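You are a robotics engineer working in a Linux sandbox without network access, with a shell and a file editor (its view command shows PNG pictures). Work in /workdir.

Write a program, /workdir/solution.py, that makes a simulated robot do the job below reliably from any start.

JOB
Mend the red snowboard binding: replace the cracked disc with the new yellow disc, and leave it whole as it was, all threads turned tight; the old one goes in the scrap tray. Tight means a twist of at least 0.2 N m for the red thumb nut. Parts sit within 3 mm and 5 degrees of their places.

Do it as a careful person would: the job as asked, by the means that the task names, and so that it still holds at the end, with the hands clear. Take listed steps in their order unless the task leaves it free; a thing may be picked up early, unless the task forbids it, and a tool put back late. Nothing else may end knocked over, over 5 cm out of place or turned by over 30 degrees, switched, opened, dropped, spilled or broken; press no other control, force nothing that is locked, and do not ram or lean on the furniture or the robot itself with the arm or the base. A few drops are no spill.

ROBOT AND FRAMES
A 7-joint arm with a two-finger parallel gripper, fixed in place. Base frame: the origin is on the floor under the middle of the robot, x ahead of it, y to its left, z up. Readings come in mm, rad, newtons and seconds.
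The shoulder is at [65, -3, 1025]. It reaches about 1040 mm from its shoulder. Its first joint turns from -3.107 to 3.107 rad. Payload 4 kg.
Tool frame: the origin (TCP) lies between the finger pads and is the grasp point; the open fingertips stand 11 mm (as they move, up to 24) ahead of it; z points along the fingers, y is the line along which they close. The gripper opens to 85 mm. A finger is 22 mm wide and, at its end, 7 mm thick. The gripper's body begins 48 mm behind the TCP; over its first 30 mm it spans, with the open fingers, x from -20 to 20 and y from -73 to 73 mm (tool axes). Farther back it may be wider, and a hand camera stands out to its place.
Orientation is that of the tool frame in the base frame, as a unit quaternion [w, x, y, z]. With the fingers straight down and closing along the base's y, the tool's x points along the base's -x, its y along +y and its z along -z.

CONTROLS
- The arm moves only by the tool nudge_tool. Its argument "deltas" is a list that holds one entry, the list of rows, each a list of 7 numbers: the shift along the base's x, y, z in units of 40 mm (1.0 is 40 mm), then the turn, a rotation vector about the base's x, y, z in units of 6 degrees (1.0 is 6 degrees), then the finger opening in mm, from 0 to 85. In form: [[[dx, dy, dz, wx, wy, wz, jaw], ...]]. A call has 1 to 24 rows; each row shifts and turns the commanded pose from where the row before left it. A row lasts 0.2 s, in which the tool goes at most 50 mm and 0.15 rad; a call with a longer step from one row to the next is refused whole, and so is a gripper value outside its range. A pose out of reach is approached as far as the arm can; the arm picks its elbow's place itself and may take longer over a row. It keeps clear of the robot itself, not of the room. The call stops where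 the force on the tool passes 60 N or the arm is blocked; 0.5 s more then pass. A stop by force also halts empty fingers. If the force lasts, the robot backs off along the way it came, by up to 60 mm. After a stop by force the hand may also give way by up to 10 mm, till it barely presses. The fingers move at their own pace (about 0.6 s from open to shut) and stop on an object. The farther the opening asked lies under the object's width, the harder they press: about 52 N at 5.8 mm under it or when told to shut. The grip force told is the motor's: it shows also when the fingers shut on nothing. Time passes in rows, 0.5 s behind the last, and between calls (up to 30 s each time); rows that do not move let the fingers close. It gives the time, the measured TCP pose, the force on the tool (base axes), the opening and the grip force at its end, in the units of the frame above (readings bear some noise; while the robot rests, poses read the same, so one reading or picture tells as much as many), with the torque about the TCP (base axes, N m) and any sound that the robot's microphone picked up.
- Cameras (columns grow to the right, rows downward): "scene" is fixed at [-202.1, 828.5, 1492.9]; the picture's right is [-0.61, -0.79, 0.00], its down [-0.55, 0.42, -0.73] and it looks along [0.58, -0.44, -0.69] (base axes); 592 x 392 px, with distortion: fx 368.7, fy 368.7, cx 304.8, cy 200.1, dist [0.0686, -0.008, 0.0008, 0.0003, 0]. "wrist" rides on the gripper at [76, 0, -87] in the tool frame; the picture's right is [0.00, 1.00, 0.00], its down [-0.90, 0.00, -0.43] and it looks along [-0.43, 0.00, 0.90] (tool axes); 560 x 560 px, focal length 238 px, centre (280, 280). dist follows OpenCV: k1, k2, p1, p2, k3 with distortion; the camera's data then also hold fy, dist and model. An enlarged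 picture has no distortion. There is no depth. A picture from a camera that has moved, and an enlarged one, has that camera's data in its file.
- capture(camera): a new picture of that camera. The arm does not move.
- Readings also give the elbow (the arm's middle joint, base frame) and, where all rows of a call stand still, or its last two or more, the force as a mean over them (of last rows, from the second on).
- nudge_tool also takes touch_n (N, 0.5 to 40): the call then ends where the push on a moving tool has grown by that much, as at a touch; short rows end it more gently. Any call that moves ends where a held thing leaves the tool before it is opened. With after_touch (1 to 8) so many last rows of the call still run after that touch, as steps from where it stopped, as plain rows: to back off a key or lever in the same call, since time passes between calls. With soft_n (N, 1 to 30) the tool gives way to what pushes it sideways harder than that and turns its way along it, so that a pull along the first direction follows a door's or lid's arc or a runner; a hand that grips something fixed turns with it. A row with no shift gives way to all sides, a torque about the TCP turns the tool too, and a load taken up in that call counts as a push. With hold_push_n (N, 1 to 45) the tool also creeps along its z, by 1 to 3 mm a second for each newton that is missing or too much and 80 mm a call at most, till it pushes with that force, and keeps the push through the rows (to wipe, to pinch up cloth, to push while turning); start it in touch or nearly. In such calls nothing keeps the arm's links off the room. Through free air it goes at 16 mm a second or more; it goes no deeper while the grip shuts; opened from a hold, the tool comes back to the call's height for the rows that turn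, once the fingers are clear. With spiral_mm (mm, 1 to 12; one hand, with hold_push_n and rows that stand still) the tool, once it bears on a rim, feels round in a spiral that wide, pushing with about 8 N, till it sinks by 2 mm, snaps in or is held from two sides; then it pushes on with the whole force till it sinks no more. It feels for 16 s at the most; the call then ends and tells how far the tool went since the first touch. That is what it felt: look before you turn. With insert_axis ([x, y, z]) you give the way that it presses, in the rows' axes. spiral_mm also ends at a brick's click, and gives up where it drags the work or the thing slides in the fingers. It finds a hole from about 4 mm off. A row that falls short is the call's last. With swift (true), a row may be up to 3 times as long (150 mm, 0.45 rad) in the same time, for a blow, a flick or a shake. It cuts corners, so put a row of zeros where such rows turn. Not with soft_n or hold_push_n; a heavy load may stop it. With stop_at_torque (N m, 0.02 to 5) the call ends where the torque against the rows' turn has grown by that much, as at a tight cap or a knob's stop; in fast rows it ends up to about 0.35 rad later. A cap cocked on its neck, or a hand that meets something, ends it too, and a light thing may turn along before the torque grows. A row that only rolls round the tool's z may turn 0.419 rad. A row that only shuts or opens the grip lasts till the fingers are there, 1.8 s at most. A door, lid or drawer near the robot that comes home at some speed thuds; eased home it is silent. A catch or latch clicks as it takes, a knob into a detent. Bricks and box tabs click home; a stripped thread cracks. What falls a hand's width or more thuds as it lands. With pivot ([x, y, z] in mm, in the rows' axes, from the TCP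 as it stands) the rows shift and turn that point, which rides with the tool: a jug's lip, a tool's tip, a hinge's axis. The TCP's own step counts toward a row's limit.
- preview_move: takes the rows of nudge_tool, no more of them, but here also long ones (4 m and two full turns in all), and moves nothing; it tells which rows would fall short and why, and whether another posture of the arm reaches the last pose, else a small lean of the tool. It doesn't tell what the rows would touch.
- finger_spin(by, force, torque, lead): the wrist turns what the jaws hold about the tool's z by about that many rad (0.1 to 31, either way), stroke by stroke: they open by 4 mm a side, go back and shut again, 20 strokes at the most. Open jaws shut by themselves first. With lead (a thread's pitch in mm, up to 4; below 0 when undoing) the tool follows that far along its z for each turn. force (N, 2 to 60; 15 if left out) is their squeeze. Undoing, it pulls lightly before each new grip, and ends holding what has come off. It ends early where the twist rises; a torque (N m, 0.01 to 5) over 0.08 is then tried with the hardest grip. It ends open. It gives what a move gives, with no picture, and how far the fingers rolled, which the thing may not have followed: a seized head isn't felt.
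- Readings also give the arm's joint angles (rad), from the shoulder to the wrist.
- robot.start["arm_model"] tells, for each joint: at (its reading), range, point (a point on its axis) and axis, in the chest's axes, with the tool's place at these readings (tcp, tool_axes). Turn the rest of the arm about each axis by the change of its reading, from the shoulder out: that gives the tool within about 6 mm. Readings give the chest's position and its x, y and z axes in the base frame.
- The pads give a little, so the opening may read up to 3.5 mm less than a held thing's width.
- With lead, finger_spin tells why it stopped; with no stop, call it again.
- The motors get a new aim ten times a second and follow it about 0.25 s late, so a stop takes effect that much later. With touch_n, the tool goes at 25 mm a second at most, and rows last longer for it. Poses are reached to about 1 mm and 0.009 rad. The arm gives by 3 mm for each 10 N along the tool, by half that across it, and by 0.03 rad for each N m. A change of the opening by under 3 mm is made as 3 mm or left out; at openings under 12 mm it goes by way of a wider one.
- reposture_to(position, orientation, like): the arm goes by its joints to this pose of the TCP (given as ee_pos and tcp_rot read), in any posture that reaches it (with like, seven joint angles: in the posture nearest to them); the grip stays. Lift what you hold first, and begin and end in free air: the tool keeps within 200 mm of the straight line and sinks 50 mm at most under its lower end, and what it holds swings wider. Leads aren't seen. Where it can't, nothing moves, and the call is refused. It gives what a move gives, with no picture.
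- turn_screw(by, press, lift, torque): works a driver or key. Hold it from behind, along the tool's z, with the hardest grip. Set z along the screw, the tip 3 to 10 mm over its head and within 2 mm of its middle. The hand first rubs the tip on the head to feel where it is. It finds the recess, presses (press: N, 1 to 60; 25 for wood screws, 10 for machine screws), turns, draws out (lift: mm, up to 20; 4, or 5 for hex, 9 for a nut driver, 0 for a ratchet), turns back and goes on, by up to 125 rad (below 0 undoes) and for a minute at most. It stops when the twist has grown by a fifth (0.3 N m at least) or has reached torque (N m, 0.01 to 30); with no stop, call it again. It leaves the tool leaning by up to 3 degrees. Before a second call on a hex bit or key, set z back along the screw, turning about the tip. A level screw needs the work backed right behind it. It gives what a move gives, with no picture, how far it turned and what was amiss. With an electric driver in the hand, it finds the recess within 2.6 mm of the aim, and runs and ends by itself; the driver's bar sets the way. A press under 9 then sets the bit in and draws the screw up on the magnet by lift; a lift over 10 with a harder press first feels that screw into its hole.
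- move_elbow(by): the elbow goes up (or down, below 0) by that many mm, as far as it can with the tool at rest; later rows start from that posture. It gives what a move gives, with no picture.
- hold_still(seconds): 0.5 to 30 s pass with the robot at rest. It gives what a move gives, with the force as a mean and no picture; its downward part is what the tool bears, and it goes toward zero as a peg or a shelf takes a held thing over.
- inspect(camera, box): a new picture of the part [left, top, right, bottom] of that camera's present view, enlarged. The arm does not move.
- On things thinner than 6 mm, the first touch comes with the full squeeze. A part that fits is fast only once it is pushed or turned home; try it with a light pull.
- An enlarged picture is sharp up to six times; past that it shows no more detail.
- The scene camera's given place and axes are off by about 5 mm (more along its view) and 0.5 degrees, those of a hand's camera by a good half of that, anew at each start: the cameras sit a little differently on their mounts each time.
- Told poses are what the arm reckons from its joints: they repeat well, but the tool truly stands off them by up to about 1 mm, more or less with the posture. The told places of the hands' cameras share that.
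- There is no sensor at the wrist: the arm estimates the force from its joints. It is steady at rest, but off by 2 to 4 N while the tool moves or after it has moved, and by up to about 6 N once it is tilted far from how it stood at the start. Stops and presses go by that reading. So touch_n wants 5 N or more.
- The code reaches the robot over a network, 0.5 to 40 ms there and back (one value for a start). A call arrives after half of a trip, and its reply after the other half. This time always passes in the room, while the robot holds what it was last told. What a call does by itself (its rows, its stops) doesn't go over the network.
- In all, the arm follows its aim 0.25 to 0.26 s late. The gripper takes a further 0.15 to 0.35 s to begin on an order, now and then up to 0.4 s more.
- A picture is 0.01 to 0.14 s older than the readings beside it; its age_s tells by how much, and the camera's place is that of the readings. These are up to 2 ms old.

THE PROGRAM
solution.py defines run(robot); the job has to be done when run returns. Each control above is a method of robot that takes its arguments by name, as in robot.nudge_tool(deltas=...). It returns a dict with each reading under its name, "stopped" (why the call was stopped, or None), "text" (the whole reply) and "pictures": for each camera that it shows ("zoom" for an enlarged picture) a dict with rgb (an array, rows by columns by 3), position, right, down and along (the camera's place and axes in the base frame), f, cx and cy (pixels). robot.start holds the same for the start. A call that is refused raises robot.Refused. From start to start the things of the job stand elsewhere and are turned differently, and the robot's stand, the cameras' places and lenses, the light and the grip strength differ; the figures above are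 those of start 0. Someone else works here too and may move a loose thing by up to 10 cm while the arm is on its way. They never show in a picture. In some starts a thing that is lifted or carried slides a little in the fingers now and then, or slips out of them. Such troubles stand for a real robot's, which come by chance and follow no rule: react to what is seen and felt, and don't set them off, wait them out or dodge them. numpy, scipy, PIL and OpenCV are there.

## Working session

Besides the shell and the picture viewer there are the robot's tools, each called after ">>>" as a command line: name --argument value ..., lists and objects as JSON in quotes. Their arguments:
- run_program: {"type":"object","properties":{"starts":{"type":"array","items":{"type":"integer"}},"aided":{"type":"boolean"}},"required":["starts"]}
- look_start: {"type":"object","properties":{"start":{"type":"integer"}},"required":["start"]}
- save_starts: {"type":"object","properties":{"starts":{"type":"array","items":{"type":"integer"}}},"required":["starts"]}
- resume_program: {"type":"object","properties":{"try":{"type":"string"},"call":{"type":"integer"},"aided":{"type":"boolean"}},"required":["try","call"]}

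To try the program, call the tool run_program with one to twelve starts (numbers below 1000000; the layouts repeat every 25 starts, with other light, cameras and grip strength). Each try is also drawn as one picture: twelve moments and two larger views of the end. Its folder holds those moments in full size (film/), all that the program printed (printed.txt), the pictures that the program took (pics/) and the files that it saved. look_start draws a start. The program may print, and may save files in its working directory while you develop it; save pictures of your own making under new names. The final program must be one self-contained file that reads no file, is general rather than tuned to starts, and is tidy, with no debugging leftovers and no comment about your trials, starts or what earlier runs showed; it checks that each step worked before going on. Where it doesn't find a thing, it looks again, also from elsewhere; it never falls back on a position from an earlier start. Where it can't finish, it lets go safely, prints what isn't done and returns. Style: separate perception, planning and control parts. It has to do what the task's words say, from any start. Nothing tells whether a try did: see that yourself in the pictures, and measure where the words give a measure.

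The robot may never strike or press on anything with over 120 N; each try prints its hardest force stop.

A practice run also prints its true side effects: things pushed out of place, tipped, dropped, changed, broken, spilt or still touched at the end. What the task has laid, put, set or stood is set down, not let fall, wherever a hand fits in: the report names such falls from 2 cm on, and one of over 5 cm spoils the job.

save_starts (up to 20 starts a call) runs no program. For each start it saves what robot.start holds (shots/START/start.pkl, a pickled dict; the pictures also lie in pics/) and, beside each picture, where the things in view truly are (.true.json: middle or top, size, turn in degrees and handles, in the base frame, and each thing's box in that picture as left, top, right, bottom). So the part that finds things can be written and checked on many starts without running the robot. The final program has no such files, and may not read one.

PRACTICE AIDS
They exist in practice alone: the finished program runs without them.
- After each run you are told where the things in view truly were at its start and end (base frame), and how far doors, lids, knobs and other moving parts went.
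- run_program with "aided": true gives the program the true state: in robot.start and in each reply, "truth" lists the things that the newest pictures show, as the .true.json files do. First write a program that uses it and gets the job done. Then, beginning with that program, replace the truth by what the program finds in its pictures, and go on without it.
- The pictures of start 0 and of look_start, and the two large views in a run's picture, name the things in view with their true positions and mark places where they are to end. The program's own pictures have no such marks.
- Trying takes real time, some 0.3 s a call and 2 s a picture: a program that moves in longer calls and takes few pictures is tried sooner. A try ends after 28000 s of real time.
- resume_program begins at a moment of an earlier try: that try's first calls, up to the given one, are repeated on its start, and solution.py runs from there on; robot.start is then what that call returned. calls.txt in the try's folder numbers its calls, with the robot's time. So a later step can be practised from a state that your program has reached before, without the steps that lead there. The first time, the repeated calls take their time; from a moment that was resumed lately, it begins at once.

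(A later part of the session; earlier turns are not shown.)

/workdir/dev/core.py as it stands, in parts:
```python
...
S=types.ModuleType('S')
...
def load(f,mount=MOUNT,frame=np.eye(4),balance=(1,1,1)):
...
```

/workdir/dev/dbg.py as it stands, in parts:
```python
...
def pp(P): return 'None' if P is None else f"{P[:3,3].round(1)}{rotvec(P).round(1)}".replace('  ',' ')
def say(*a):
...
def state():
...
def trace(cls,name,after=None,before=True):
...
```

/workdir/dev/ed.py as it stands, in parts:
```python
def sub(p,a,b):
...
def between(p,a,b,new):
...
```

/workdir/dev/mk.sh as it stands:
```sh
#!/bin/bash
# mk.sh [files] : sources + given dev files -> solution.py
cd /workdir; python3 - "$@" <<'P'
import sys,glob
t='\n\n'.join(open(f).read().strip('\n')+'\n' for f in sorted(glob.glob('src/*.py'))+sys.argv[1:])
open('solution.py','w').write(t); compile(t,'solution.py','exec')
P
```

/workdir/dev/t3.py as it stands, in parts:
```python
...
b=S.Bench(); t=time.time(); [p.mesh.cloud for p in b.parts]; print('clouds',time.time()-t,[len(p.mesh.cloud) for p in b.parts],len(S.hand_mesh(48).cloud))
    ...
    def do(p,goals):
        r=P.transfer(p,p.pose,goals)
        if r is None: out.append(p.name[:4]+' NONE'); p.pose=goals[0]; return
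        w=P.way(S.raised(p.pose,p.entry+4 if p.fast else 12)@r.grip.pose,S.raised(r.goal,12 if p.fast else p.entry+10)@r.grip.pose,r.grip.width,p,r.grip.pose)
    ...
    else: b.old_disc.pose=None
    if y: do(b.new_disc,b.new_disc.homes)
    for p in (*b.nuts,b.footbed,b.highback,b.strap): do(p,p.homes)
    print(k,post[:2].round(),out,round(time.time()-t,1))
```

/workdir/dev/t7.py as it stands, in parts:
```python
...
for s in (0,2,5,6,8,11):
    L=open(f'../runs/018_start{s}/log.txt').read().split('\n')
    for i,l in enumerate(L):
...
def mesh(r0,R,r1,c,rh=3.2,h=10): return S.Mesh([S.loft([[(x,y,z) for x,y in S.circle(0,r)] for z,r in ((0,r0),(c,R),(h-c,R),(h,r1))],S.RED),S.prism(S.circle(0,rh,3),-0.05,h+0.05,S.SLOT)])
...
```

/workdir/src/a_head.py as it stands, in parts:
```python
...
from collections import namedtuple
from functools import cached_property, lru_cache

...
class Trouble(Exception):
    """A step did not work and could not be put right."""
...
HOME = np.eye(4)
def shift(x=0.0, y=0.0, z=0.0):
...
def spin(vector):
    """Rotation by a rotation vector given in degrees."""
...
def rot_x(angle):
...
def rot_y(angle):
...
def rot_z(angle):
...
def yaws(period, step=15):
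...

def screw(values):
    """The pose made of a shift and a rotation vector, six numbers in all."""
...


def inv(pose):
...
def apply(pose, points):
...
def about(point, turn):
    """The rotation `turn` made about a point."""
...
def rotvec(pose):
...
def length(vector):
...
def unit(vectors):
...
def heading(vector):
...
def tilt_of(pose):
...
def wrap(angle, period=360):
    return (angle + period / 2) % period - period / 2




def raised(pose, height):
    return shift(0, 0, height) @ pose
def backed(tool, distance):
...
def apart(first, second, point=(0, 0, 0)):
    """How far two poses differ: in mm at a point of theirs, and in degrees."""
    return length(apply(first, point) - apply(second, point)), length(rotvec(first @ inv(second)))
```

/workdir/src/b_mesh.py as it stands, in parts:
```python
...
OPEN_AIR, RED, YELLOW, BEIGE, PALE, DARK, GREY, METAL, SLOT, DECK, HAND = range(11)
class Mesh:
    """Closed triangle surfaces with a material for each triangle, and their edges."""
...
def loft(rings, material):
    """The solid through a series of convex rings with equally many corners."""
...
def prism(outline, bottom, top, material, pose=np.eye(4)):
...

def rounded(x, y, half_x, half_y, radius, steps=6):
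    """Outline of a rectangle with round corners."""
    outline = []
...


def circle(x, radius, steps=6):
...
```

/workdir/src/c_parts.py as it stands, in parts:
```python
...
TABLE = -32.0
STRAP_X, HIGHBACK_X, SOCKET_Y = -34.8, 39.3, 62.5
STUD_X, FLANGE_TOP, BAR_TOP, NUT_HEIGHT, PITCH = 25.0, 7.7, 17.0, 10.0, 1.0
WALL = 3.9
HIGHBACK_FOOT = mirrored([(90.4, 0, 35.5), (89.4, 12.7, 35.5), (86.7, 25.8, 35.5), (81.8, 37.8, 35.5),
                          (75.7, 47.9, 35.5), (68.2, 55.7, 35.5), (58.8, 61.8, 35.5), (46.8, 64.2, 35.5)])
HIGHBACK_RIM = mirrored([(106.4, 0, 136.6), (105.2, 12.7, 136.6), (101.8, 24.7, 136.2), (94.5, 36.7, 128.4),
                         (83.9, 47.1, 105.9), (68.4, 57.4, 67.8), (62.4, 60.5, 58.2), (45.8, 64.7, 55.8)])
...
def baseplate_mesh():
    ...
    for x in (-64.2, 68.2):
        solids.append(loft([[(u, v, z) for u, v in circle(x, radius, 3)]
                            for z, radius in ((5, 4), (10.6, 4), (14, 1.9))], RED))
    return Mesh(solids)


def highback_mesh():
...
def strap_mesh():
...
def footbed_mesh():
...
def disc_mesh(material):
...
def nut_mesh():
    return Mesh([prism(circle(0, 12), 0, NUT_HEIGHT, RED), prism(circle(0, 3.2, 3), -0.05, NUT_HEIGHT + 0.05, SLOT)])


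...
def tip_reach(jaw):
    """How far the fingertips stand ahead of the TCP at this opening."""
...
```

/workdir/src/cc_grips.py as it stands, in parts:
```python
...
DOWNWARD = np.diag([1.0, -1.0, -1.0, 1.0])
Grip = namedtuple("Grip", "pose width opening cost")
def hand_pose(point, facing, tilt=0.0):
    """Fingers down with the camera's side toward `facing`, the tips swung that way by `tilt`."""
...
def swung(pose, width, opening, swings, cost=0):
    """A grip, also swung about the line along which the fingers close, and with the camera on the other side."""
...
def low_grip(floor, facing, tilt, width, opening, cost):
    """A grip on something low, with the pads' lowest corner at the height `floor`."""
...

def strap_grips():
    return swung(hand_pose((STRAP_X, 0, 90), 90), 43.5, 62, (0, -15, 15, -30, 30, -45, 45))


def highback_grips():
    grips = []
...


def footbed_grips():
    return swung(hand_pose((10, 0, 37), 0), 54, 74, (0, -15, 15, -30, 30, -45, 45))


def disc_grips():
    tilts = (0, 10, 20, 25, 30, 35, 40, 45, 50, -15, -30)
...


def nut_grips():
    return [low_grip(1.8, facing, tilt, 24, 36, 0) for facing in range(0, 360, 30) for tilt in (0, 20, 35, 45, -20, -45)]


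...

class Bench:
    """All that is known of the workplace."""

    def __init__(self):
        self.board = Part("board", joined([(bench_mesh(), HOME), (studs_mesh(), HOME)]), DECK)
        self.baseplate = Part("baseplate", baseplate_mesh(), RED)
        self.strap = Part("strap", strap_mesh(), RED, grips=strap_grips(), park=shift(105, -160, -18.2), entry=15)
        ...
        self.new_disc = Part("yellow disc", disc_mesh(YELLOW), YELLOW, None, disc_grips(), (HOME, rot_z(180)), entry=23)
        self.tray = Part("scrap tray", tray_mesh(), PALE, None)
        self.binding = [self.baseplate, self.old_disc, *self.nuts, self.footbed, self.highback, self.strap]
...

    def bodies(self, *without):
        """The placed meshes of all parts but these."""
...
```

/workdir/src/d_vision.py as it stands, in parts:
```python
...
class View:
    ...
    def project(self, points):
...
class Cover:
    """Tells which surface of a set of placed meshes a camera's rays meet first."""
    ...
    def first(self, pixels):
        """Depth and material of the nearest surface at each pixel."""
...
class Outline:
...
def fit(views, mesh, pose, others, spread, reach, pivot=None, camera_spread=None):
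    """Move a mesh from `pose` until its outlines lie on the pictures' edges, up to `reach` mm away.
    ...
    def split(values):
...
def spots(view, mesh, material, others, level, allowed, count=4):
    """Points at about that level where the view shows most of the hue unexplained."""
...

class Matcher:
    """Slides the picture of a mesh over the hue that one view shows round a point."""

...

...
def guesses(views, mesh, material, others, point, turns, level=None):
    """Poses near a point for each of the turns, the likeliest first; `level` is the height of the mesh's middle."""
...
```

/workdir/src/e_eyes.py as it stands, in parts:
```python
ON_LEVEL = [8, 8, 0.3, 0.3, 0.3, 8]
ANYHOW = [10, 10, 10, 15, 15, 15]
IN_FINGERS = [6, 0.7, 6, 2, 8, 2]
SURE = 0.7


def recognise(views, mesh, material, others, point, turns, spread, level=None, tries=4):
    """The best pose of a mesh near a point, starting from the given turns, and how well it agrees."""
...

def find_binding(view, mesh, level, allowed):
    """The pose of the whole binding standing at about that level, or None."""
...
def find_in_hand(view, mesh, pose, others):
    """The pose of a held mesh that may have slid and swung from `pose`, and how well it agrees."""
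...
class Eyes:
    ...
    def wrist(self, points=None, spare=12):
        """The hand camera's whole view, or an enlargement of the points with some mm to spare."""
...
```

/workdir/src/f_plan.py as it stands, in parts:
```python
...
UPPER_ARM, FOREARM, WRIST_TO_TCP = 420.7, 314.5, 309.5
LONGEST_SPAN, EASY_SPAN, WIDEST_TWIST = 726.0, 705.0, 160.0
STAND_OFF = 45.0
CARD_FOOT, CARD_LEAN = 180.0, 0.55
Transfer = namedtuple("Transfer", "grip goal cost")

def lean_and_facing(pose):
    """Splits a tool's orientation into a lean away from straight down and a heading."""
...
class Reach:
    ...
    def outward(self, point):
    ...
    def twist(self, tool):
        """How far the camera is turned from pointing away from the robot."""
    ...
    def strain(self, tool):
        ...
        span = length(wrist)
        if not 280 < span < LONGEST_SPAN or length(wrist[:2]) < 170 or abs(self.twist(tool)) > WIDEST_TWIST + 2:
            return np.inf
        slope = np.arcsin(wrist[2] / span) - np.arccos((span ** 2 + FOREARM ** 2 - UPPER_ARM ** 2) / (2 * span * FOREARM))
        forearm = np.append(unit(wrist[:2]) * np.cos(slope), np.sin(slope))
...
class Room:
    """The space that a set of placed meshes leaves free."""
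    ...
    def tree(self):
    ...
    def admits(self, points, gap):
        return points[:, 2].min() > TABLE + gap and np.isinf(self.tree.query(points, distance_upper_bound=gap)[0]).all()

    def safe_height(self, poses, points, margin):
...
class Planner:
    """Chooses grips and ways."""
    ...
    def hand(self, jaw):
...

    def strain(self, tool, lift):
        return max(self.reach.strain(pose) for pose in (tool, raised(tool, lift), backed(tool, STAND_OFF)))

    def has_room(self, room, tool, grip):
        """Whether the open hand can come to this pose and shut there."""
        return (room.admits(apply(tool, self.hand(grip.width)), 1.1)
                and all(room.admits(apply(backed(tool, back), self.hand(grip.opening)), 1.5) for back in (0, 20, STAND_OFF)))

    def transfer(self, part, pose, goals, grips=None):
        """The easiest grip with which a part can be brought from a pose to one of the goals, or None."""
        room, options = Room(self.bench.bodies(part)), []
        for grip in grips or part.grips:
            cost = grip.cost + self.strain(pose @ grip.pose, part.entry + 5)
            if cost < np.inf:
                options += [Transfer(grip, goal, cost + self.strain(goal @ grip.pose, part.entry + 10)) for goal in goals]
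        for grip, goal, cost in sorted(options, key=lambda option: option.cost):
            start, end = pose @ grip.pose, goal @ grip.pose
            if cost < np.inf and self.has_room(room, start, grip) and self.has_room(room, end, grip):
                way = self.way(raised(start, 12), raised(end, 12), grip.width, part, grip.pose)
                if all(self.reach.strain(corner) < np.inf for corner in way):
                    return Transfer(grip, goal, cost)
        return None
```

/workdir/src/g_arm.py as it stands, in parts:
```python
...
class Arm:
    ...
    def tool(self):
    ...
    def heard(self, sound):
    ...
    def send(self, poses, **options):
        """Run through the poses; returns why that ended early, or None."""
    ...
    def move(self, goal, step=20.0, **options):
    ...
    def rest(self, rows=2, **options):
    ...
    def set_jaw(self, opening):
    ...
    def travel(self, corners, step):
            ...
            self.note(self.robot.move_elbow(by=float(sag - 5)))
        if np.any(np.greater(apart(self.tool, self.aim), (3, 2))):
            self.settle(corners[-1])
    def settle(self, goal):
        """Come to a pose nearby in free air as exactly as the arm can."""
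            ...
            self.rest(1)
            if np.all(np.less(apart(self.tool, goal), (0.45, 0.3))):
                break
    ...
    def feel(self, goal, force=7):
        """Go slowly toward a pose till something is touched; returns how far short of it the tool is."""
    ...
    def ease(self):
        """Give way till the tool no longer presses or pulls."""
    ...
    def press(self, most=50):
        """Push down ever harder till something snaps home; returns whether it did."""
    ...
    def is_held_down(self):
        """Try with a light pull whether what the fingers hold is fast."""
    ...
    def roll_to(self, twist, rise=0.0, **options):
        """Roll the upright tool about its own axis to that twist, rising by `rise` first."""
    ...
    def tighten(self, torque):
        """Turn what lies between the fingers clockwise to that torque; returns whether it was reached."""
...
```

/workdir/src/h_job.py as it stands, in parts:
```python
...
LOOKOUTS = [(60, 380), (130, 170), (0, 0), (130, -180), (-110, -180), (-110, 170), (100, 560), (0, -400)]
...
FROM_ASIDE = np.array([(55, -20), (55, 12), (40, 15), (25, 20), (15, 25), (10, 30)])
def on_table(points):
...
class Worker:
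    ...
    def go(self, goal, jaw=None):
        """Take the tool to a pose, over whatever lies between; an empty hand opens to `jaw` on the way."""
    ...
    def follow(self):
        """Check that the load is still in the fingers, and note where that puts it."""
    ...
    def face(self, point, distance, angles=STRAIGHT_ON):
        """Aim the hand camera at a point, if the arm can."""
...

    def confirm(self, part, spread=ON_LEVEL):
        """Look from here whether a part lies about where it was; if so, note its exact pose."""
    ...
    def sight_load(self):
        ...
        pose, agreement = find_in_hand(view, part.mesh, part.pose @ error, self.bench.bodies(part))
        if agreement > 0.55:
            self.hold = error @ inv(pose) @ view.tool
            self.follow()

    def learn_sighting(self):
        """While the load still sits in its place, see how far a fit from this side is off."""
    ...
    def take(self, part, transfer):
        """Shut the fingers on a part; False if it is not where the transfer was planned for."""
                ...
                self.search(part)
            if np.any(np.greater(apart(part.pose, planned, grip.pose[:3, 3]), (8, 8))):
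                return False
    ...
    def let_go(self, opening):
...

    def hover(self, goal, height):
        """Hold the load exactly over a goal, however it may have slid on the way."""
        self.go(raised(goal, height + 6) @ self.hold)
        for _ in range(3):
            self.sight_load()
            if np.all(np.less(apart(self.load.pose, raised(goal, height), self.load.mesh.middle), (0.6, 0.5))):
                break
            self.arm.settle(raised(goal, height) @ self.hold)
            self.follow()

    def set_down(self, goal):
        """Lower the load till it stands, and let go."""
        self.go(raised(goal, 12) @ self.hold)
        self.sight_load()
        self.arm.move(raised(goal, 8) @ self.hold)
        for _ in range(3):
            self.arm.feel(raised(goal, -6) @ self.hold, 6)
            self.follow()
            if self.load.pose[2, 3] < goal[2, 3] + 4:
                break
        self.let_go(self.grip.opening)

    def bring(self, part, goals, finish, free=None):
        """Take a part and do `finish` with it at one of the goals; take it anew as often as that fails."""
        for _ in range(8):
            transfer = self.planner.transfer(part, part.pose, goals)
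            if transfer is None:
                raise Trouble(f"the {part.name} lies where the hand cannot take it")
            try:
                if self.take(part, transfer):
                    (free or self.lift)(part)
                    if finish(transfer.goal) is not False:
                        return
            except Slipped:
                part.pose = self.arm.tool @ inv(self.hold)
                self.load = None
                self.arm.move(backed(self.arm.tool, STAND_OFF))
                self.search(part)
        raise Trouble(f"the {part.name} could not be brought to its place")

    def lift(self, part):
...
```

```bash
cd /workdir && cp -r src bak/src_018 && cd dev && cat > p1.py <<'E'
from ed import *
# ---- head
sub('src/a_head.py','''def screw(values):''','''def all_turns(count=72, step=24):
    """Turns spread evenly over all the ways in which a thing can lie."""
    return [rot_z(yaw) @ rot_y(np.degrees(np.arccos(1 - (2 * k + 1) / count))) @ rot_z(137.5 * k)
            for k in range(count) for yaw in range(0, 360, step)]


def screw(values):''')
sub('src/a_head.py','''- period / 2




def raised''','''- period / 2


def raised''')
sub('src/a_head.py','''    return length(apply(first, point) - apply(second, point)), length(rotvec(first @ inv(second)))
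''','''    return length(apply(first, point) - apply(second, point)), length(rotvec(first @ inv(second)))


def within(first, second, distance, angle, point=(0, 0, 0)):
    return bool(np.all(np.less(apart(first, second, point), (distance, angle))))
''')
# ---- parts
sub('src/c_parts.py','''    return Mesh([prism(circle(0, 12), 0, NUT_HEIGHT, RED), prism(circle(0, 3.2, 3), -0.05, NUT_HEIGHT + 0.05, SLOT)])''',
'''    return Mesh([turned(0, ((0, 11.2), (1, 12.1), (9, 12.1), (10, 11.7)), RED), prism(circle(0, 3.2, 3), -0.05, 10.05, SLOT)])''')
sub('src/c_parts.py','''        solids.append(loft([[(u, v, z) for u, v in circle(x, radius, 3)]
                            for z, radius in ((5, 4), (10.6, 4), (14, 1.9))], RED))''','''        solids.append(turned(x, ((5, 4), (10.6, 4), (14, 1.9)), RED, 3))''')
sub('src/c_parts.py','STUD_X, FLANGE_TOP, BAR_TOP, NUT_HEIGHT, PITCH = 25.0, 7.7, 17.0, 10.0, 1.0','STUD_X, FLANGE_TOP, BAR_TOP, PITCH = 25.0, 7.7, 17.0, 1.0')
sub('src/b_mesh.py','''def rounded(''','''def turned(x, profile, material, steps=6):
    """A round solid with an upright axis; the profile lists heights and radii."""
    return loft([[(u, v, z) for u, v in circle(x, radius, steps)] for z, radius in profile], material)


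def rounded(''')
# ---- grips
between('src/cc_grips.py','def strap_grips','def highback_grips','''def wall_grips(places):
    """Grips from all round on a thin wall, at places given by a point, the wall's normal and its thickness."""
    grips = []
    for point, normal, width in places:
        across = shift(*point) @ rot_z(heading(normal) - 90) @ rot_x(np.degrees(np.arcsin(unit(normal)[2])))
        grips += [Grip(backed(across @ rot_y(swing) @ rot_z(flip), tip_reach(width) - 9), width, width + 20, 0)
                  for swing in range(0, 360, 15) for flip in (0, 180)]
    return grips


def strap_grips():
    return swung(hand_pose((STRAP_X, 0, 90), 90), 43.5, 62, (0, -15, 15, -30, 30, -45, 45))


def strap_wall_grips():
    return wall_grips([((STRAP_X + side * x, side * y, z), (0, side * out, up), width) for side in (1, -1)
                       for x, y, z, out, up, width in ((0, 60.1, 50, 0.99, 0.16, 7), (0, 62.5, 31, 1, 0, 3.6),
                                                       (15, 0, 90.3, 0, 1, 7))])


''')
sub('src/cc_grips.py','''def footbed_grips''','''def highback_wall_grips():
    places = []
    for column, share in ((0, 0.9), (3, 0.85), (4, 0.8), (5, 0.6), (6, 0.55), (0, 0.1), (3, 0.1)):
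        for index in {7 - column, 7 + column}:
            foot, rim = HIGHBACK_FOOT, HIGHBACK_RIM
            normal = unit(np.cross(foot[index + 1] - foot[index - 1], rim[index] - foot[index]))
            places.append((foot[index] + share * (rim[index] - foot[index]) - normal * WALL / 2, normal, 5.5))
    return wall_grips(places)


def footbed_grips''')
between('src/cc_grips.py','def nut_grips','class Bench','''def nut_grips(tilts):
    return [low_grip(1.8, facing, tilt, 24, 36, 0) for facing in range(0, 360, 30) for tilt in tilts]


class Part:
    """A thing of the job, where it belongs, and what is known of it now."""

    def __init__(self, name, mesh, material, pose=HOME, grips=(), spare_grips=(), twins=(HOME,), park=None, entry=0.0):
        self.name, self.mesh, self.material = name, mesh, material
        self.grips = list(grips)                # those with which it can be fitted
        self.spare_grips = list(spare_grips)    # those that serve only to stand it up
        self.twins = list(twins)                # turns after which it looks the same
        self.home = HOME if pose is None else pose
        self.park = park        # where it waits while the binding is open
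        self.entry = entry      # how high over its place it first meets what takes it
        self.pose = pose        # None while it has not been found
        self.fast = pose is not None
        self.sighting = None    # a grip, and how far a fit from there is off

    @property
    def middle(self):
        return apply(self.pose, self.mesh.middle)

    def height_over(self, goal):
        return self.middle[2] - apply(goal, self.mesh.middle)[2]

    def is_over_home(self):
        """Whether it is in or just over its place."""
        return length((self.middle - apply(self.home, self.mesh.middle))[:2]) < 6 and tilt_of(self.pose) < 12


''')
between('src/cc_grips.py','        self.baseplate = ','        self.tray =','''        self.baseplate = Part("baseplate", baseplate_mesh(), RED, grips=baseplate_grips())
        self.strap = Part("strap", strap_mesh(), RED, HOME, strap_grips(), strap_wall_grips(),
                          (HOME, about((STRAP_X, 0, 0), rot_z(180))), shift(105, -160, -18.2), entry=15)
        self.highback = Part("highback", highback_mesh(), RED, HOME, highback_grips(), highback_wall_grips(),
                             park=shift(-152.7, -160, -35.5), entry=15)
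        self.footbed = Part("footbed", footbed_mesh(), RED, HOME, footbed_grips(), park=shift(0, 135, -5), entry=9)
        self.nuts = [Part("thumb nut", nut_mesh(), RED, shift(x, 0, BAR_TOP), nut_grips([0]),
                          nut_grips([20, 35, 45, 55, -20, -35, -45]), (HOME, about((0, 0, 5), rot_x(180))),
                          shift(5, y, 0), entry=6) for x, y in ((STUD_X, -115), (-STUD_X, -175))]
        self.old_disc = Part("cracked disc", disc_mesh(BEIGE), BEIGE, HOME, disc_grips(), entry=23)
        self.new_disc = Part("yellow disc", disc_mesh(YELLOW), YELLOW, None, disc_grips(), entry=23)
''')
sub('src/cc_grips.py','''def disc_grips''','''def baseplate_grips():
    return [grip for x in (STRAP_X, HIGHBACK_X) for side in (1, -1)
            for grip in swung(hand_pose((x, side * SOCKET_Y, 45), 0), 12.6, 26, (0, -15, 15))]


def disc_grips''')
# ---- eyes
between('src/e_eyes.py','def find_binding','def find_binding','''def recognise_anyhow(views, mesh, material, others, point):
    """Like `recognise`, for a thing that may have fallen over in any way."""
    turns = all_turns()
    for keep, step in ((24, 12), (16, 8), (10, 5)):
        best = [shift(*-pose[:3, 3]) @ pose for _, pose in guesses(views, mesh, material, others, point, turns)]
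        best = distinct(best, keep, 2 * step)
        turns = best + [spin(step * axis) @ turn for turn in best for axis in np.vstack([np.eye(3), -np.eye(3)])]
    best = [shift(*-pose[:3, 3]) @ pose for _, pose in guesses(views, mesh, material, others, point, turns)]
    return recognise(views, mesh, material, others, point, distinct(best, 8, 15), ANYHOW, tries=8)


def distinct(turns, count, angle):
    """The first so many turns that differ from each other by more than an angle."""
    kept = []
    for turn in turns:
        if len(kept) < count and all(apart(turn, other)[1] > angle for other in kept):
            kept.append(turn)
    return kept


''')
# ---- plan
sub('src/f_plan.py','''Transfer = namedtuple("Transfer", "grip goal cost")''','''CLEARINGS = [(0, 128, 0), (0, -160, 0), (150, 20, TABLE), (-140, 20, TABLE), (0, 370, TABLE)]
Transfer = namedtuple("Transfer", "grip goal cost")''')
sub('src/f_plan.py','''        if not 280 < span < LONGEST_SPAN or length(wrist[:2]) < 170 or abs(self.twist(tool)) > WIDEST_TWIST + 2:
            return np.inf
''','''        if (not 280 < span < LONGEST_SPAN or length(wrist[:2]) < 170 or tilt_of(tool @ DOWNWARD) > STEEPEST_LEAN
                or abs(self.twist(tool)) > WIDEST_TWIST + 2):
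            return np.inf
''')
sub('src/f_plan.py','LONGEST_SPAN, EASY_SPAN, WIDEST_TWIST = 726.0, 705.0, 160.0','LONGEST_SPAN, EASY_SPAN, WIDEST_TWIST, STEEPEST_LEAN = 726.0, 705.0, 160.0, 63.0')
between('src/f_plan.py','    def strain(self, tool, lift)',None,'''    def strain(self, tool, lift):
        strain = self.reach.strain(tool)
        if strain < np.inf:
            strain = max(strain, self.reach.strain(raised(tool, lift)), self.reach.strain(backed(tool, STAND_OFF)))
        return strain

    def has_room(self, room, tool, grip):
        """Whether the open hand can come to this pose and shut there."""
        return (room.admits(apply(tool, self.hand(grip.width)), 1.1)
                and all(room.admits(apply(backed(tool, back), self.hand(grip.opening)), 1.5) for back in (0, 20, STAND_OFF)))

    def suits(self, room, part, pose, grip):
        return self.strain(pose @ grip.pose, part.entry + 10) < np.inf and self.has_room(room, pose @ grip.pose, grip)

    def transfer(self, part, pose, goals, grips, held=False):
        """The easiest of the grips with which a part can be brought from a pose to one of the goals, or None."""
        room, options, verdicts = Room(self.bench.bodies(part)), [], {}
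        for grip in grips:
            cost = grip.cost + (0 if held else self.strain(pose @ grip.pose, part.entry + 5))
            if cost < np.inf:
                options += [Transfer(grip, goal, cost + self.strain(goal @ grip.pose, part.entry + 10)) for goal in goals]
        for grip, goal, cost in sorted(options, key=lambda option: option.cost):
            start, end = pose @ grip.pose, goal @ grip.pose
            if cost < np.inf and id(grip) not in verdicts:
                verdicts[id(grip)] = held or self.has_room(room, start, grip)
            if cost < np.inf and verdicts[id(grip)] and self.has_room(room, end, grip):
                way = self.way(raised(start, 12), raised(end, 12), grip.width, part, grip.pose)
                if all(self.reach.strain(corner) < np.inf for corner in way):
                    return Transfer(grip, goal, cost)
        return None

    def places(self, part, pose):
        """Free places for a part, with the side down that is down in this pose."""
        room, places = Room(self.bench.bodies(part)), []
        for turn in yaws(360, 30):
            points = apply(turn @ pose, part.mesh.cloud)
            foot = np.append((points.min(0) + points.max(0))[:2] / 2, points[:, 2].min())
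            places += [shift(*clearing - foot) @ turn @ pose for clearing in CLEARINGS
                       if room.admits(points[::3] + clearing - foot + (0, 0, 11), 8)]
        return places

    def stands(self, part):
        """Free places for a part that is upright; the highback stands only at the board's edge."""
        return [part.park] * (part.park is not None) + self.places(part, HOME) * (part is not self.bench.highback)

    def stopover(self, part, goals):
        """For a part that lies awkwardly: a transfer that stands it up, or else one that lays it more handily."""
        room, itself = Room(self.bench.bodies(part)), Room([(part.mesh, HOME)])
        grips = part.grips + [grip for grip in part.spare_grips if itself.lets_in(self.hand, grip)]
        stands = [pose for pose in self.stands(part) if self.transfer(part, pose, goals, part.grips)]
        transfer = self.transfer(part, part.pose, stands, grips)
        if transfer is None:
            righting = [grip for grip in grips if any(self.suits(room, part, pose, grip) for pose in stands)]
            places = self.places(part, part.pose)
            handy = [pose for pose in places if any(self.suits(room, part, pose, grip) for grip in righting)]
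            transfer = self.transfer(part, part.pose, handy, grips) or self.transfer(part, part.pose, places, grips)
        return transfer
''')
sub('src/f_plan.py','''        return points[:, 2].min() > TABLE + gap and np.isinf(self.tree.query(points, distance_upper_bound=gap)[0]).all()
''','''        return points[:, 2].min() > TABLE + gap and self.misses(points, gap)

    def misses(self, points, gap):
        return np.isinf(self.tree.query(points, distance_upper_bound=gap)[0]).all()
''')
sub('src/f_plan.py','''        room, itself = Room(self.bench.bodies(part)), Room([(part.mesh, HOME)])
        grips = part.grips + [grip for grip in part.spare_grips if itself.lets_in(self.hand, grip)]
''','''        room, grips = Room(self.bench.bodies(part)), part.grips + self.fitting(part, part.spare_grips)
''')
sub('src/f_plan.py','''    def stopover(self''','''    def fitting(self, part, grips):
        """The grips in which the hand meets the part with nothing but its pads."""
        itself = Room([(part.mesh, HOME)])
        return [grip for grip in grips
                if all(itself.misses(apply(backed(grip.pose, back), self.hand(jaw)), 1.5)
                       for back, jaw in ((0, grip.width + 8), (0, grip.opening), (15, grip.opening), (30, grip.opening)))]

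    def stopover(self''')
# ---- arm
sub('src/g_arm.py','if np.any(np.greater(apart(self.tool, self.aim), (3, 2))):','if not within(self.tool, self.aim, 3, 2):')
sub('src/g_arm.py','if np.all(np.less(apart(self.tool, goal), (0.45, 0.3))):','if within(self.tool, goal, 0.45, 0.3):')
# ---- job
between('src/h_job.py','    def confirm(self','    def learn_sighting','''    def confirm(self, part, spread=ON_LEVEL, sure=SURE):
        """Look from here whether a part lies about where it was; if so, note its exact pose."""
        view, others = self.eyes.wrist(apply(part.pose, part.mesh.points), 20), self.bench.bodies(part)
        pose, agreement, _ = fit([view], part.mesh, part.pose, others, spread, min(part.mesh.radius / 3, 9))
        if agreement > sure:
            part.pose = pose
        return agreement > sure

    def look_at(self, part, spread=ON_LEVEL):
        return self.face(part.middle, 170 + part.mesh.radius) and self.confirm(part, spread)

    def locate(self, part):
        """Look at a part where it should be, and search for it if it is not there."""
        if not self.look_at(part):
            self.search(part)

    def sweep(self, part):
        """Look over the table, first where a part was last; yields the spots that have its colour."""
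        last, tried = np.array(LOOKOUTS[0]) if part.pose is None else part.middle[:2], []
        part.pose, part.fast = None, False
        for place in [None] * bool(self.load) + [last] + sorted(LOOKOUTS, key=lambda place: length(last - place)):
            if place is None or self.face((*place, 0), 360):
                view, others = self.eyes.wrist(), self.bench.bodies()
                for point in spots(view, part.mesh, part.material, others, -10, on_table):
                    point = first_met(view, others, point)
                    if all(length(point - other) > 15 for other in tried):
                        tried.append(point)
                        yield point

    def find_tray(self):
        tray = self.bench.tray
        for point in self.sweep(tray):
            view = self.eyes.wrist([point], 1.5 * tray.mesh.radius)
            pose, agreement = recognise([view], tray.mesh, PALE, self.bench.bodies(), point, yaws(180),
                                        ON_LEVEL, TABLE + tray.mesh.middle[2])
            if agreement > SURE_OF_TRAY and on_table(pose[:3, 3]):
                tray.pose = pose
                return
        raise Trouble("the scrap tray is nowhere to be found")

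    def search(self, part):
        """Find a part anew; of poses that look alike, the upright one nearest to its last counts."""
        last = HOME if part.pose is None else part.pose
        if not any(self.examine(part, point) for point in self.sweep(part)):
            raise Trouble(f"the {part.name} is nowhere to be found")
        part.pose = min((part.pose @ twin for twin in part.twins), key=lambda pose: 3 * tilt_of(pose) + apart(pose, last)[1])

    def examine(self, part, point):
        """Look at a spot from two sides and see whether the part lies there."""
        views = []
        for side in (-1, 1) if self.reach.twist(self.arm.aim) < 0 else (1, -1):
            if self.face(point, 190 + part.mesh.radius, FROM_ASIDE * (side, 1)):
                views.append(self.eyes.wrist([point], 1.3 * part.mesh.radius + 20))
        if not views:
            return False
        evidence = views, part.mesh, part.material, self.bench.bodies(), point
        pose, agreement = recognise(*evidence, yaws(360), UPRIGHT)
        if agreement < CERTAIN:
            fallen, better = recognise_anyhow(*evidence)
            if better > agreement + 0.04:
                pose, agreement = fallen, better
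        part.pose = pose if agreement > SURE else None
        return agreement > SURE

    def sight_load(self):
        """See how the load sits in the fingers now; returns whether it was seen there."""
        part, error = self.load, HOME
        if part.sighting and within(part.sighting[0], self.hold, 15, 12):
            error = part.sighting[1]
        view = self.eyes.wrist(apply(part.pose, part.mesh.points))
        self.follow()
        pose, agreement = find_in_hand(view, part.mesh, part.pose @ error, self.bench.bodies(part))
        if agreement > SURE_IN_HAND:
            self.hold = error @ inv(pose) @ view.tool
            self.follow()
        return agreement > SURE_IN_HAND

''')
sub('src/h_job.py','''        if agreement > 0.55:
            part.sighting''','''        if agreement > SURE_IN_HAND:
            part.sighting''')
sub('src/e_eyes.py','''ANYHOW = [10, 10, 10, 15, 15, 15]''','''UPRIGHT = [10, 10, 10, 0.3, 0.3, 15]
ANYHOW = [10, 10, 10, 15, 15, 15]''')
sub('src/e_eyes.py','SURE = 0.7\n','CERTAIN, SURE, SURE_OF_TRAY, SURE_IN_HAND = 0.82, 0.7, 0.62, 0.55     # shares of an outline that must agree\n')
sub('src/d_vision.py','''class Matcher:''','''def first_met(view, bodies, point):
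    """The point, or a place just over whatever known thing hides it from the camera."""
    depth = Cover(view, bodies).first(view.project([point]))[0][0]
    local = apply(inv(view.pose), point)
    return apply(view.pose, local * min(1, (depth - 5) / local[2]))


class Matcher:''')
sub('src/h_job.py','if np.any(np.greater(apart(part.pose, planned, grip.pose[:3, 3]), (8, 8))):','if not within(part.pose, planned, 8, 8, grip.pose[:3, 3]):')
between('src/h_job.py','    def hover(self',None,'''    def hover(self, goal, height):
        """Hold the load exactly over a goal, however it may have slid on the way."""
        self.go(raised(goal, height + 6) @ self.hold)
        for _ in range(3):
            self.sight_load()
            if within(self.load.pose, raised(goal, height), 0.6, 0.5, self.load.mesh.middle):
                break
            self.arm.settle(raised(goal, height) @ self.hold)
            self.follow()

    def set_down(self, goal):
        """Lower the load till it stands and let go; returns whether it stays so."""
        part = self.load
        self.go(raised(goal, 12) @ self.hold)
        self.sight_load()
        self.arm.move(raised(goal, 8) @ self.hold)
        for _ in range(3):
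            self.arm.feel(raised(goal, -6) @ self.hold, 6)
            self.follow()
            if part.height_over(goal) < 4:
                part.pose = goal
                break
        self.let_go(self.grip.opening)
        if not self.confirm(part):
            self.locate(part)
        return within(part.pose, goal, 12, 12, part.mesh.middle)

    def carry_on(self, goals):
        """The goal to which the load can be brought most easily as it is held now, or None."""
        transfer = self.planner.transfer(self.load, self.load.pose, goals, [self.grip._replace(pose=self.hold)], held=True)
        return transfer and transfer.goal

    def put_aside(self):
        """Set the load down in a free place, or else where it is."""
        part = self.load
        goal = self.carry_on(self.planner.stands(part))
        if goal is None:
            goal = raised(part.pose, TABLE - apply(part.pose, part.mesh.points)[:, 2].min())
            self.arm.feel(goal @ self.hold)
            self.follow()
            self.let_go(self.grip.opening)
            self.locate(part)
        else:
            self.set_down(goal)
        return False

    def bring(self, part, goals, finish, free=None):
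        """Take a part, `free` it and do `finish` with it at one of the goals; begin anew as often as that fails."""
        for _ in range(8):
            direct = self.planner.transfer(part, part.pose, goals, part.grips)
            transfer = direct or self.planner.stopover(part, goals)
            if transfer is None:
                raise Trouble(f"the {part.name} lies where the hand cannot take it")
            try:
                if self.take(part, transfer) and (free or self.lift)(part):
                    if not direct:
                        self.set_down(transfer.goal)
                    elif finish(transfer.goal):
                        return
            except Slipped:
                part.pose, self.load = self.arm.tool @ inv(self.hold), None
                self.arm.move(raised(self.arm.tool, STAND_OFF))
                self.search(part)
        raise Trouble(f"the {part.name} could not be brought to its place")

    def lift(self, part):
        """Draw the load straight up out of whatever holds it; returns whether it came."""
        if part.fast:
            self.learn_sighting()
        start, rise, pace = self.arm.aim, 12, 6
        if part.is_over_home():
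            rise, pace = max(max(part.entry + 4, 19) - part.height_over(part.home), rise), 3
        self.arm.sounds.clear()
        self.arm.move(raised(start, rise), pace)
        self.follow()
        if self.arm.tool[2, 3] > start[2, 3] + rise - 5 and (self.sight_load() or self.arm.heard("pop") or not part.fast):
            part.fast = False
            return True
        self.arm.ease()
        self.arm.feel(start)
        part.pose = start @ inv(self.hold)
        self.let_go(self.grip.opening)
        self.locate(part)
        return False

    def give_up(self):
        """Set down what is in the fingers and take the hand away."""
        try:
            if self.load:
                self.put_aside()
        except (Trouble, Slipped):
            if self.load:
                self.let_go(self.grip.opening)
        self.arm.move(raised(self.arm.tool, max(220 - self.arm.tool[2, 3], 0)), touch_n=15)


# ================================================================ control: the job

NUT_TORQUE = 0.35
NUT_GRIP = 26.0     # height of the TCP over the underside of a nut that is turned


class Job(Worker):
    """The steps of the repair."""

    def steps(self):
        bench = self.bench
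        clipped = [bench.strap, bench.highback, bench.footbed]
        yield "find the binding", self.survey
        yield "find the scrap tray", self.find_tray
        yield "find the yellow disc", partial(self.search, bench.new_disc)
        for part in clipped:
            yield f"take off the {part.name}", partial(self.bring, part, [part.park], self.set_down)
        yield "note how the baseplate lies", self.note_baseplate
        for nut in bench.nuts:
            yield "take off a thumb nut", partial(self.bring, nut, [nut.park], self.set_down, self.unscrew)
        yield "put the cracked disc in the scrap tray", self.scrap_old_disc
        yield "keep the baseplate in its place", self.straighten_baseplate
        yield "fit the yellow disc", partial(self.bring, bench.new_disc, [HOME, rot_z(180)], self.seat)
        yield "keep the baseplate straight", self.straighten_baseplate
        for nut in bench.nuts:
            homes = [nut.home @ turn for turn in yaws(360, 30)]
            yield "tighten a thumb nut", partial(self.bring, nut, homes, self.screw_on, self.unscrew)
        yield "see how the baseplate lies", self.measure_baseplate
        for part in reversed(clipped):
            yield f"click the {part.name} home", lambda part=part: self.bring(part, [bench.baseplate.pose], self.click_home)
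        yield "check the mended binding", self.check

    # ---------------------------------------------------------------- the baseplate, which is loose without the nuts

    def note_baseplate(self):
        """See how far a fit of the baseplate is off while it is still clamped."""
        plate = self.bench.baseplate
        self.locate(plate)
        plate.sighting, plate.pose = (HOME, plate.pose), HOME

    def measure_baseplate(self):
        plate = self.bench.baseplate
        self.locate(plate)
        plate.pose = plate.pose @ inv(plate.sighting[1])

    def straighten_baseplate(self):
        plate = self.bench.baseplate
        for _ in range(3):
            self.measure_baseplate()
            if within(plate.pose, HOME, 1.3, 2):
                return
            plate.fast = True
            self.bring(plate, [HOME], self.slide_to, lambda _: True)

    def slide_to(self, goal):
        self.arm.feel(goal @ self.hold, 15)
        self.follow()
        self.let_go(self.grip.opening)
        return True

    # ---------------------------------------------------------------- the nuts

    def unscrew(self, nut):
        """Turn the nut in the fingers off its stud, if it is on one, and lift it."""
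        if nut.is_over_home():
            self.hold = hand_pose((0, 0, NUT_GRIP), 0)
            for stroke in range(14):
                if stroke:
                    self.regrip(-WIDEST_TWIST)
                self.arm.roll_to(WIDEST_TWIST, 0.9)
                if (stroke > 4 or not nut.fast) and not self.arm.is_held_down():
                    break
            self.follow()
            nut.fast = False
        return self.lift(nut)

    def regrip(self, twist, point=None):
        """Open, roll back, and shut on the nut again, there or with the TCP at `point`."""
        self.arm.set_jaw(34)
        if point is not None:
            self.arm.settle(hand_pose(point, lean_and_facing(self.arm.aim)[1]))
        self.arm.roll_to(twist)
        self.arm.set_jaw(0)

    def start_thread(self, goal):
        """Set the nut on its stud and give it one stroke; returns whether the thread has taken it."""
        nut = self.load
        goal = goal @ rot_z(self.reach.outward(goal[:3, 3]) + WIDEST_TWIST - lean_and_facing(goal @ self.hold)[1])
        self.hover(goal, nut.entry + 5)
        for _ in range(2):
            if self.arm.feel(raised(goal, nut.entry - 3) @ self.hold, 6) < 6:
                break
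        start = raised(self.arm.aim, -1.5)
        self.arm.send([about(goal[:3, 3], rot_z(-angle)) @ start for angle in np.arange(0, 2 * WIDEST_TWIST + 1, 8)])
        return self.arm.is_held_down()

    def screw_on(self, goal):
        """Run the nut down its stud and tighten it; returns whether it got tight at the bottom."""
        nut = self.load
        if not any(self.start_thread(goal) for _ in range(4)):
            return self.put_aside()
        for stroke in range(6):
            self.regrip(WIDEST_TWIST, None if stroke else apply(goal, (0, 0, nut.entry - 0.5 + NUT_GRIP)))
            if self.arm.roll_to(-WIDEST_TWIST, -0.9, stop_at_torque=0.3):
                break
        tight = self.arm.tighten(NUT_TORQUE) and self.arm.tool[2, 3] < goal[2, 3] + NUT_GRIP + 3
        nut.pose, nut.fast = goal, tight
        self.let_go(self.grip.opening)
        if not tight:
            self.locate(nut)
        return tight

    # ---------------------------------------------------------------- the discs

    def scrap_old_disc(self):
        tray, disc = self.bench.tray, self.bench.old_disc
        for _ in range(4):
            self.bring(disc, self.tray_places(), self.lay_in_tray)
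            if not self.confirm(tray, sure=SURE_OF_TRAY):
                self.find_tray()
            if length(disc.middle - tray.middle) < 32:
                return
        raise Trouble("the cracked disc does not stay in the scrap tray")

    def tray_places(self):
        return [self.bench.tray.pose @ shift(0, 0, 3.5) @ turn for turn in yaws(360, 30)]

    def lay_in_tray(self, goal):
        """Bring the load over the tray, follow the tray if it has been moved, and set the load down."""
        tray = self.bench.tray
        for _ in range(3):
            self.go(raised(goal, 38) @ self.hold)
            if not self.confirm(tray, sure=SURE_OF_TRAY):
                self.find_tray()
            if length((tray.pose - goal)[:2, 3]) < 5:
                self.set_down(goal)
                return True
            goal = self.carry_on(self.tray_places())
            if goal is None:
                break
        self.put_aside()
        return True

    def lower_into(self, goal):
        """Feel the load into what takes it; returns whether it went in."""
        for _ in range(2):
            gap = self.arm.feel(raised(goal, -5) @ self.hold) - 5
            if gap < 3.5:
                break
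        if gap > 3.5:
            self.arm.rest(5, hold_push_n=10, spiral_mm=3.5, insert_axis=[0, 0, -1])
            self.arm.ease()
        self.follow()
        return self.load.height_over(goal) < 3.5

    def seat(self, goal):
        """Put the disc over the studs; returns whether it lies flat in the baseplate."""
        disc = self.load
        for _ in range(4):
            self.hover(goal, disc.entry + 4)
            if self.lower_into(goal):
                disc.pose = goal
                self.let_go(self.grip.opening)
                if not self.look_at(disc):
                    self.search(disc)
                seated = within(disc.pose, goal, 2.5, 4)
                disc.pose = goal if seated else disc.pose
                return seated
            self.arm.move(raised(self.arm.tool, 15))
        return self.put_aside()

    # ---------------------------------------------------------------- the parts that click in

    def click_home(self, goal):
        """Press the load into its place; returns whether it clicked."""
        part = self.load
        for yaw in (0, 0, 1.5, -1.5, 0):
            self.hover(about(apply(goal, part.mesh.middle), rot_z(yaw)) @ goal, part.entry + 4)
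            self.arm.sounds.clear()
            if self.lower_into(goal) and self.arm.press():
                part.pose, part.fast = goal, True
                self.let_go(self.grip.opening)
                return True
            self.arm.move(raised(self.arm.tool, part.entry + 6), 5)
        return self.put_aside()

    def check(self):
        """See that all stands as it should, with the hand well clear of it."""
        bench = self.bench
        for part in (bench.strap, bench.highback, bench.footbed):
            if not (self.look_at(part) and within(part.pose, HOME, 3, 5, part.mesh.middle)):
                raise Trouble(f"the {part.name} is not seen in its place")


def run(robot):
    job = Job(robot)
    steps = list(job.steps())
    for done, (_, step) in enumerate(steps):
        try:
            step()
        except (Trouble, robot.Refused) as trouble:
            job.give_up()
            print(f"Stopped: {trouble}. Not done: " + "; ".join(name for name, _ in steps[done:]) + ".")
            return
    print("The binding is mended and the cracked disc lies in the scrap tray.")
''')
sub('src/a_head.py','from functools import cached_property, lru_cache','from functools import cached_property, lru_cache, partial')
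sub('dev/t3.py','P.transfer(p,p.pose,goals)','P.transfer(p,p.pose,goals,p.grips)')
sub('dev/t3.py','do(b.new_disc,b.new_disc.homes)','do(b.new_disc,[S.HOME,S.rot_z(180)])')
sub('dev/t3.py','do(p,p.homes)','do(p,[p.home@t for t in S.yaws(360,30)] if p in b.nuts else [S.HOME])')
E
python3 p1.py && python3 t3.py 2>&1 | cut -c1-260
```

```text
clouds 0.21968388557434082 [93830, 10104, 3588, 322, 322, 5402, 5149, 3026, 3588, 7312] 9848
0 [-523.   28.] ['stra 3 z25', 'high 3 z25', 'foot 0 z37', 'thum 0 z25', 'thum 0 z25', 'crac 0 z44', 'yell 32 z32', 'thum 0 z39', 'thum 0 z25', 'foot 0 z37', 'high 3 z25', 'stra 3 z25'] 2.3
1 [-472.  -72.] ['stra 3 z25', 'high 3 z25', 'foot 1 z37', 'thum 0 z25', 'thum 0 z25', 'crac 10 z45', 'yell 32 z32', 'thum 0 z25', 'thum 0 z25', 'foot 1 z37', 'high 3 z25', 'stra 3 z25'] 2.1
2 [-472.  -72.] ['stra 3 z25', 'high 3 z25', 'foot 1 z37', 'thum 0 z25', 'thum 0 z25', 'crac 0 z44', 'yell 28 z32', 'thum 0 z25', 'thum 0 z25', 'foot 1 z37', 'high 3 z25', 'stra 3 z25'] 2.3
3 [-455.  -80.] ['stra 3 z25', 'high 3 z25', 'foot 1 z37', 'thum 0 z25', 'thum 0 z25', 'crac 0 z44', 'yell 43 z43', 'thum 0 z25', 'thum 0 z25', 'foot 1 z37', 'high 3 z25', 'stra 3 z25'] 2.5
4 [-522.   78.] ['stra 4 z25', 'high 3 z25', 'foot 0 z37', 'thum 0 z25', 'thum 1 z25', 'crac 0 z44', 'yell 12 z32', 'thum 0 z39', 'thum 1 z25', 'foot 0 z37', 'high 3 z25', 'stra 4 z25'] 2.2
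5 [-572. -122.] ['stra 3 z25', 'high 3 z25', 'foot 1 z37', 'thum 0 z25', 'thum 0 z25', 'crac 10 z45', 'yell 56 z41', 'thum 0 z25', 'thum 0 z25', 'foot 1 z37', 'high 3 z25', 'stra 3 z25'] 2.0
6 [-622.  -23.] ['stra 20 z25', 'high 8 z25', 'foot 0 z37', 'thum 0 z25', 'thum 0 z25', 'crac 10 z45', 'yell 53 z32', 'thum 0 z25', 'thum 0 z25', 'foot 0 z37', 'high 8 z25', 'stra 20 z25'] 2.3
7 [-573.  -23.] ['stra 3 z25', 'high 3 z25', 'foot 0 z37', 'thum 0 z25', 'thum 0 z25', 'crac 0 z44', 'yell 36 z32', 'thum 0 z25', 'thum 0 z25', 'foot 0 z37', 'high 3 z25', 'stra 3 z25'] 2.1
8 [-573.  -23.] ['stra 3 z25', 'high 3 z25', 'foot 0 z37', 'thum 0 z25', 'thum 0 z25', 'crac 0 z44', 'yell 22 z41', 'thum 0 z25', 'thum 0 z25', 'foot 0 z37', 'high 3 z25', 'stra 3 z25'] 2.2
9 [-472.  -72.] ['stra 3 z25', 'high 3 z25', 'foot 1 z37', 'thum 0 z25', 'thum 0 z25', 'crac 0 z44', 'yell 22 z32', 'thum 0 z25', 'thum 0 z25', 'foot 1 z37', 'high 3 z25', 'stra 3 z25'] 2.2
10 [-572.  -73.] ['stra 3 z25', 'high 3 z25', 'foot 0 z37', 'thum 0 z25', 'thum 0 z25', 'crac 0 z44', 'yell 28 z32', 'thum 0 z25', 'thum 0 z25', 'foot 0 z37', 'high 3 z25', 'stra 3 z25'] 2.1
11 [-622.  -72.] ['stra 7 z25', 'high 5 z25', 'foot 0 z37', 'thum 0 z25', 'thum 0 z25', 'crac 10 z45', 'yell 31 z42', 'thum 0 z25', 'thum 0 z25', 'foot 0 z37', 'high 5 z25', 'stra 7 z25'] 1.9
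12 [-572.  -73.] ['stra 3 z25', 'high 3 z25', 'foot 0 z37', 'thum 0 z25', 'thum 0 z25', 'crac 0 z44', 'yell 59 z33', 'thum 0 z25', 'thum 0 z25', 'foot 0 z37', 'high 3 z25', 'stra 3 z25'] 2.1
```

```bash
cd /workdir && cat >> dev/dbg.py <<'E'
for n in ('lift','set_down'): trace(Worker,n,lambda s,r,*a,n=n:r or say(n,'FAILED',state()),False)
for n in ('start_thread','screw_on','seat','click_home'): trace(Job,n,lambda s,r,*a,n=n:say(n,r if r else 'FAILED'),False)
trace(Job,'measure_baseplate',lambda s,r:say('baseplate',pp(s.bench.baseplate.pose)),False)
trace(Worker,'put_aside')
_so=Planner.stopover
def _s(s,part,goals):
    t=time.time(); r=_so(s,part,goals); say('STOPOVER',part.name,pp(part.pose),'->',r and (pp(r.goal),pp(r.grip.pose),round(r.cost)),f'{time.time()-t:.0f}s'); return r
Planner.stopover=_s
E
cat > dev/brief.sh <<'E'
#!/bin/bash
# brief.sh run : the unusual lines of each log
for d in $(ls -dv /workdir/runs/$1_start*); do echo "== $(basename $d) $(tail -1 $d/log.txt | cut -c1-8) $(head -c 300 $d/printed.txt | tr '\n' ' ')"
python3 - $d <<'P'
import sys,re
L=open(sys.argv[1]+'/log.txt').read().split('\n')
for l in L:
    odd=re.search(r'EXC|FAILED|STOPOVER|put_aside|False|Error|INJECT|search (?!yellow)|left the tool|thud|crack\b|blocked|force',l) and 'is_held_down' not in l
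    m=re.search(r'in-hand \d+ moved \[(.*?)\]\[(.*?)\] ([\d.]+)',l)
    if m: odd=max(abs(float(x)) for x in m[1].split())>2.5 or max(abs(float(x)) for x in m[2].split())>3 or float(m[3])<.62
    m=re.search(r'confirm.* True ([\d.]+) moved \[(.*?)\]',l)
    if m: odd=float(m[1])<.76 or float(m[2].split()[0])>3
    if odd: print(re.sub(' +',' ',l)[:190])
P
done
E
chmod +x dev/brief.sh; dev/mk.sh dev/dbg.py
```

```text
(no output)
```

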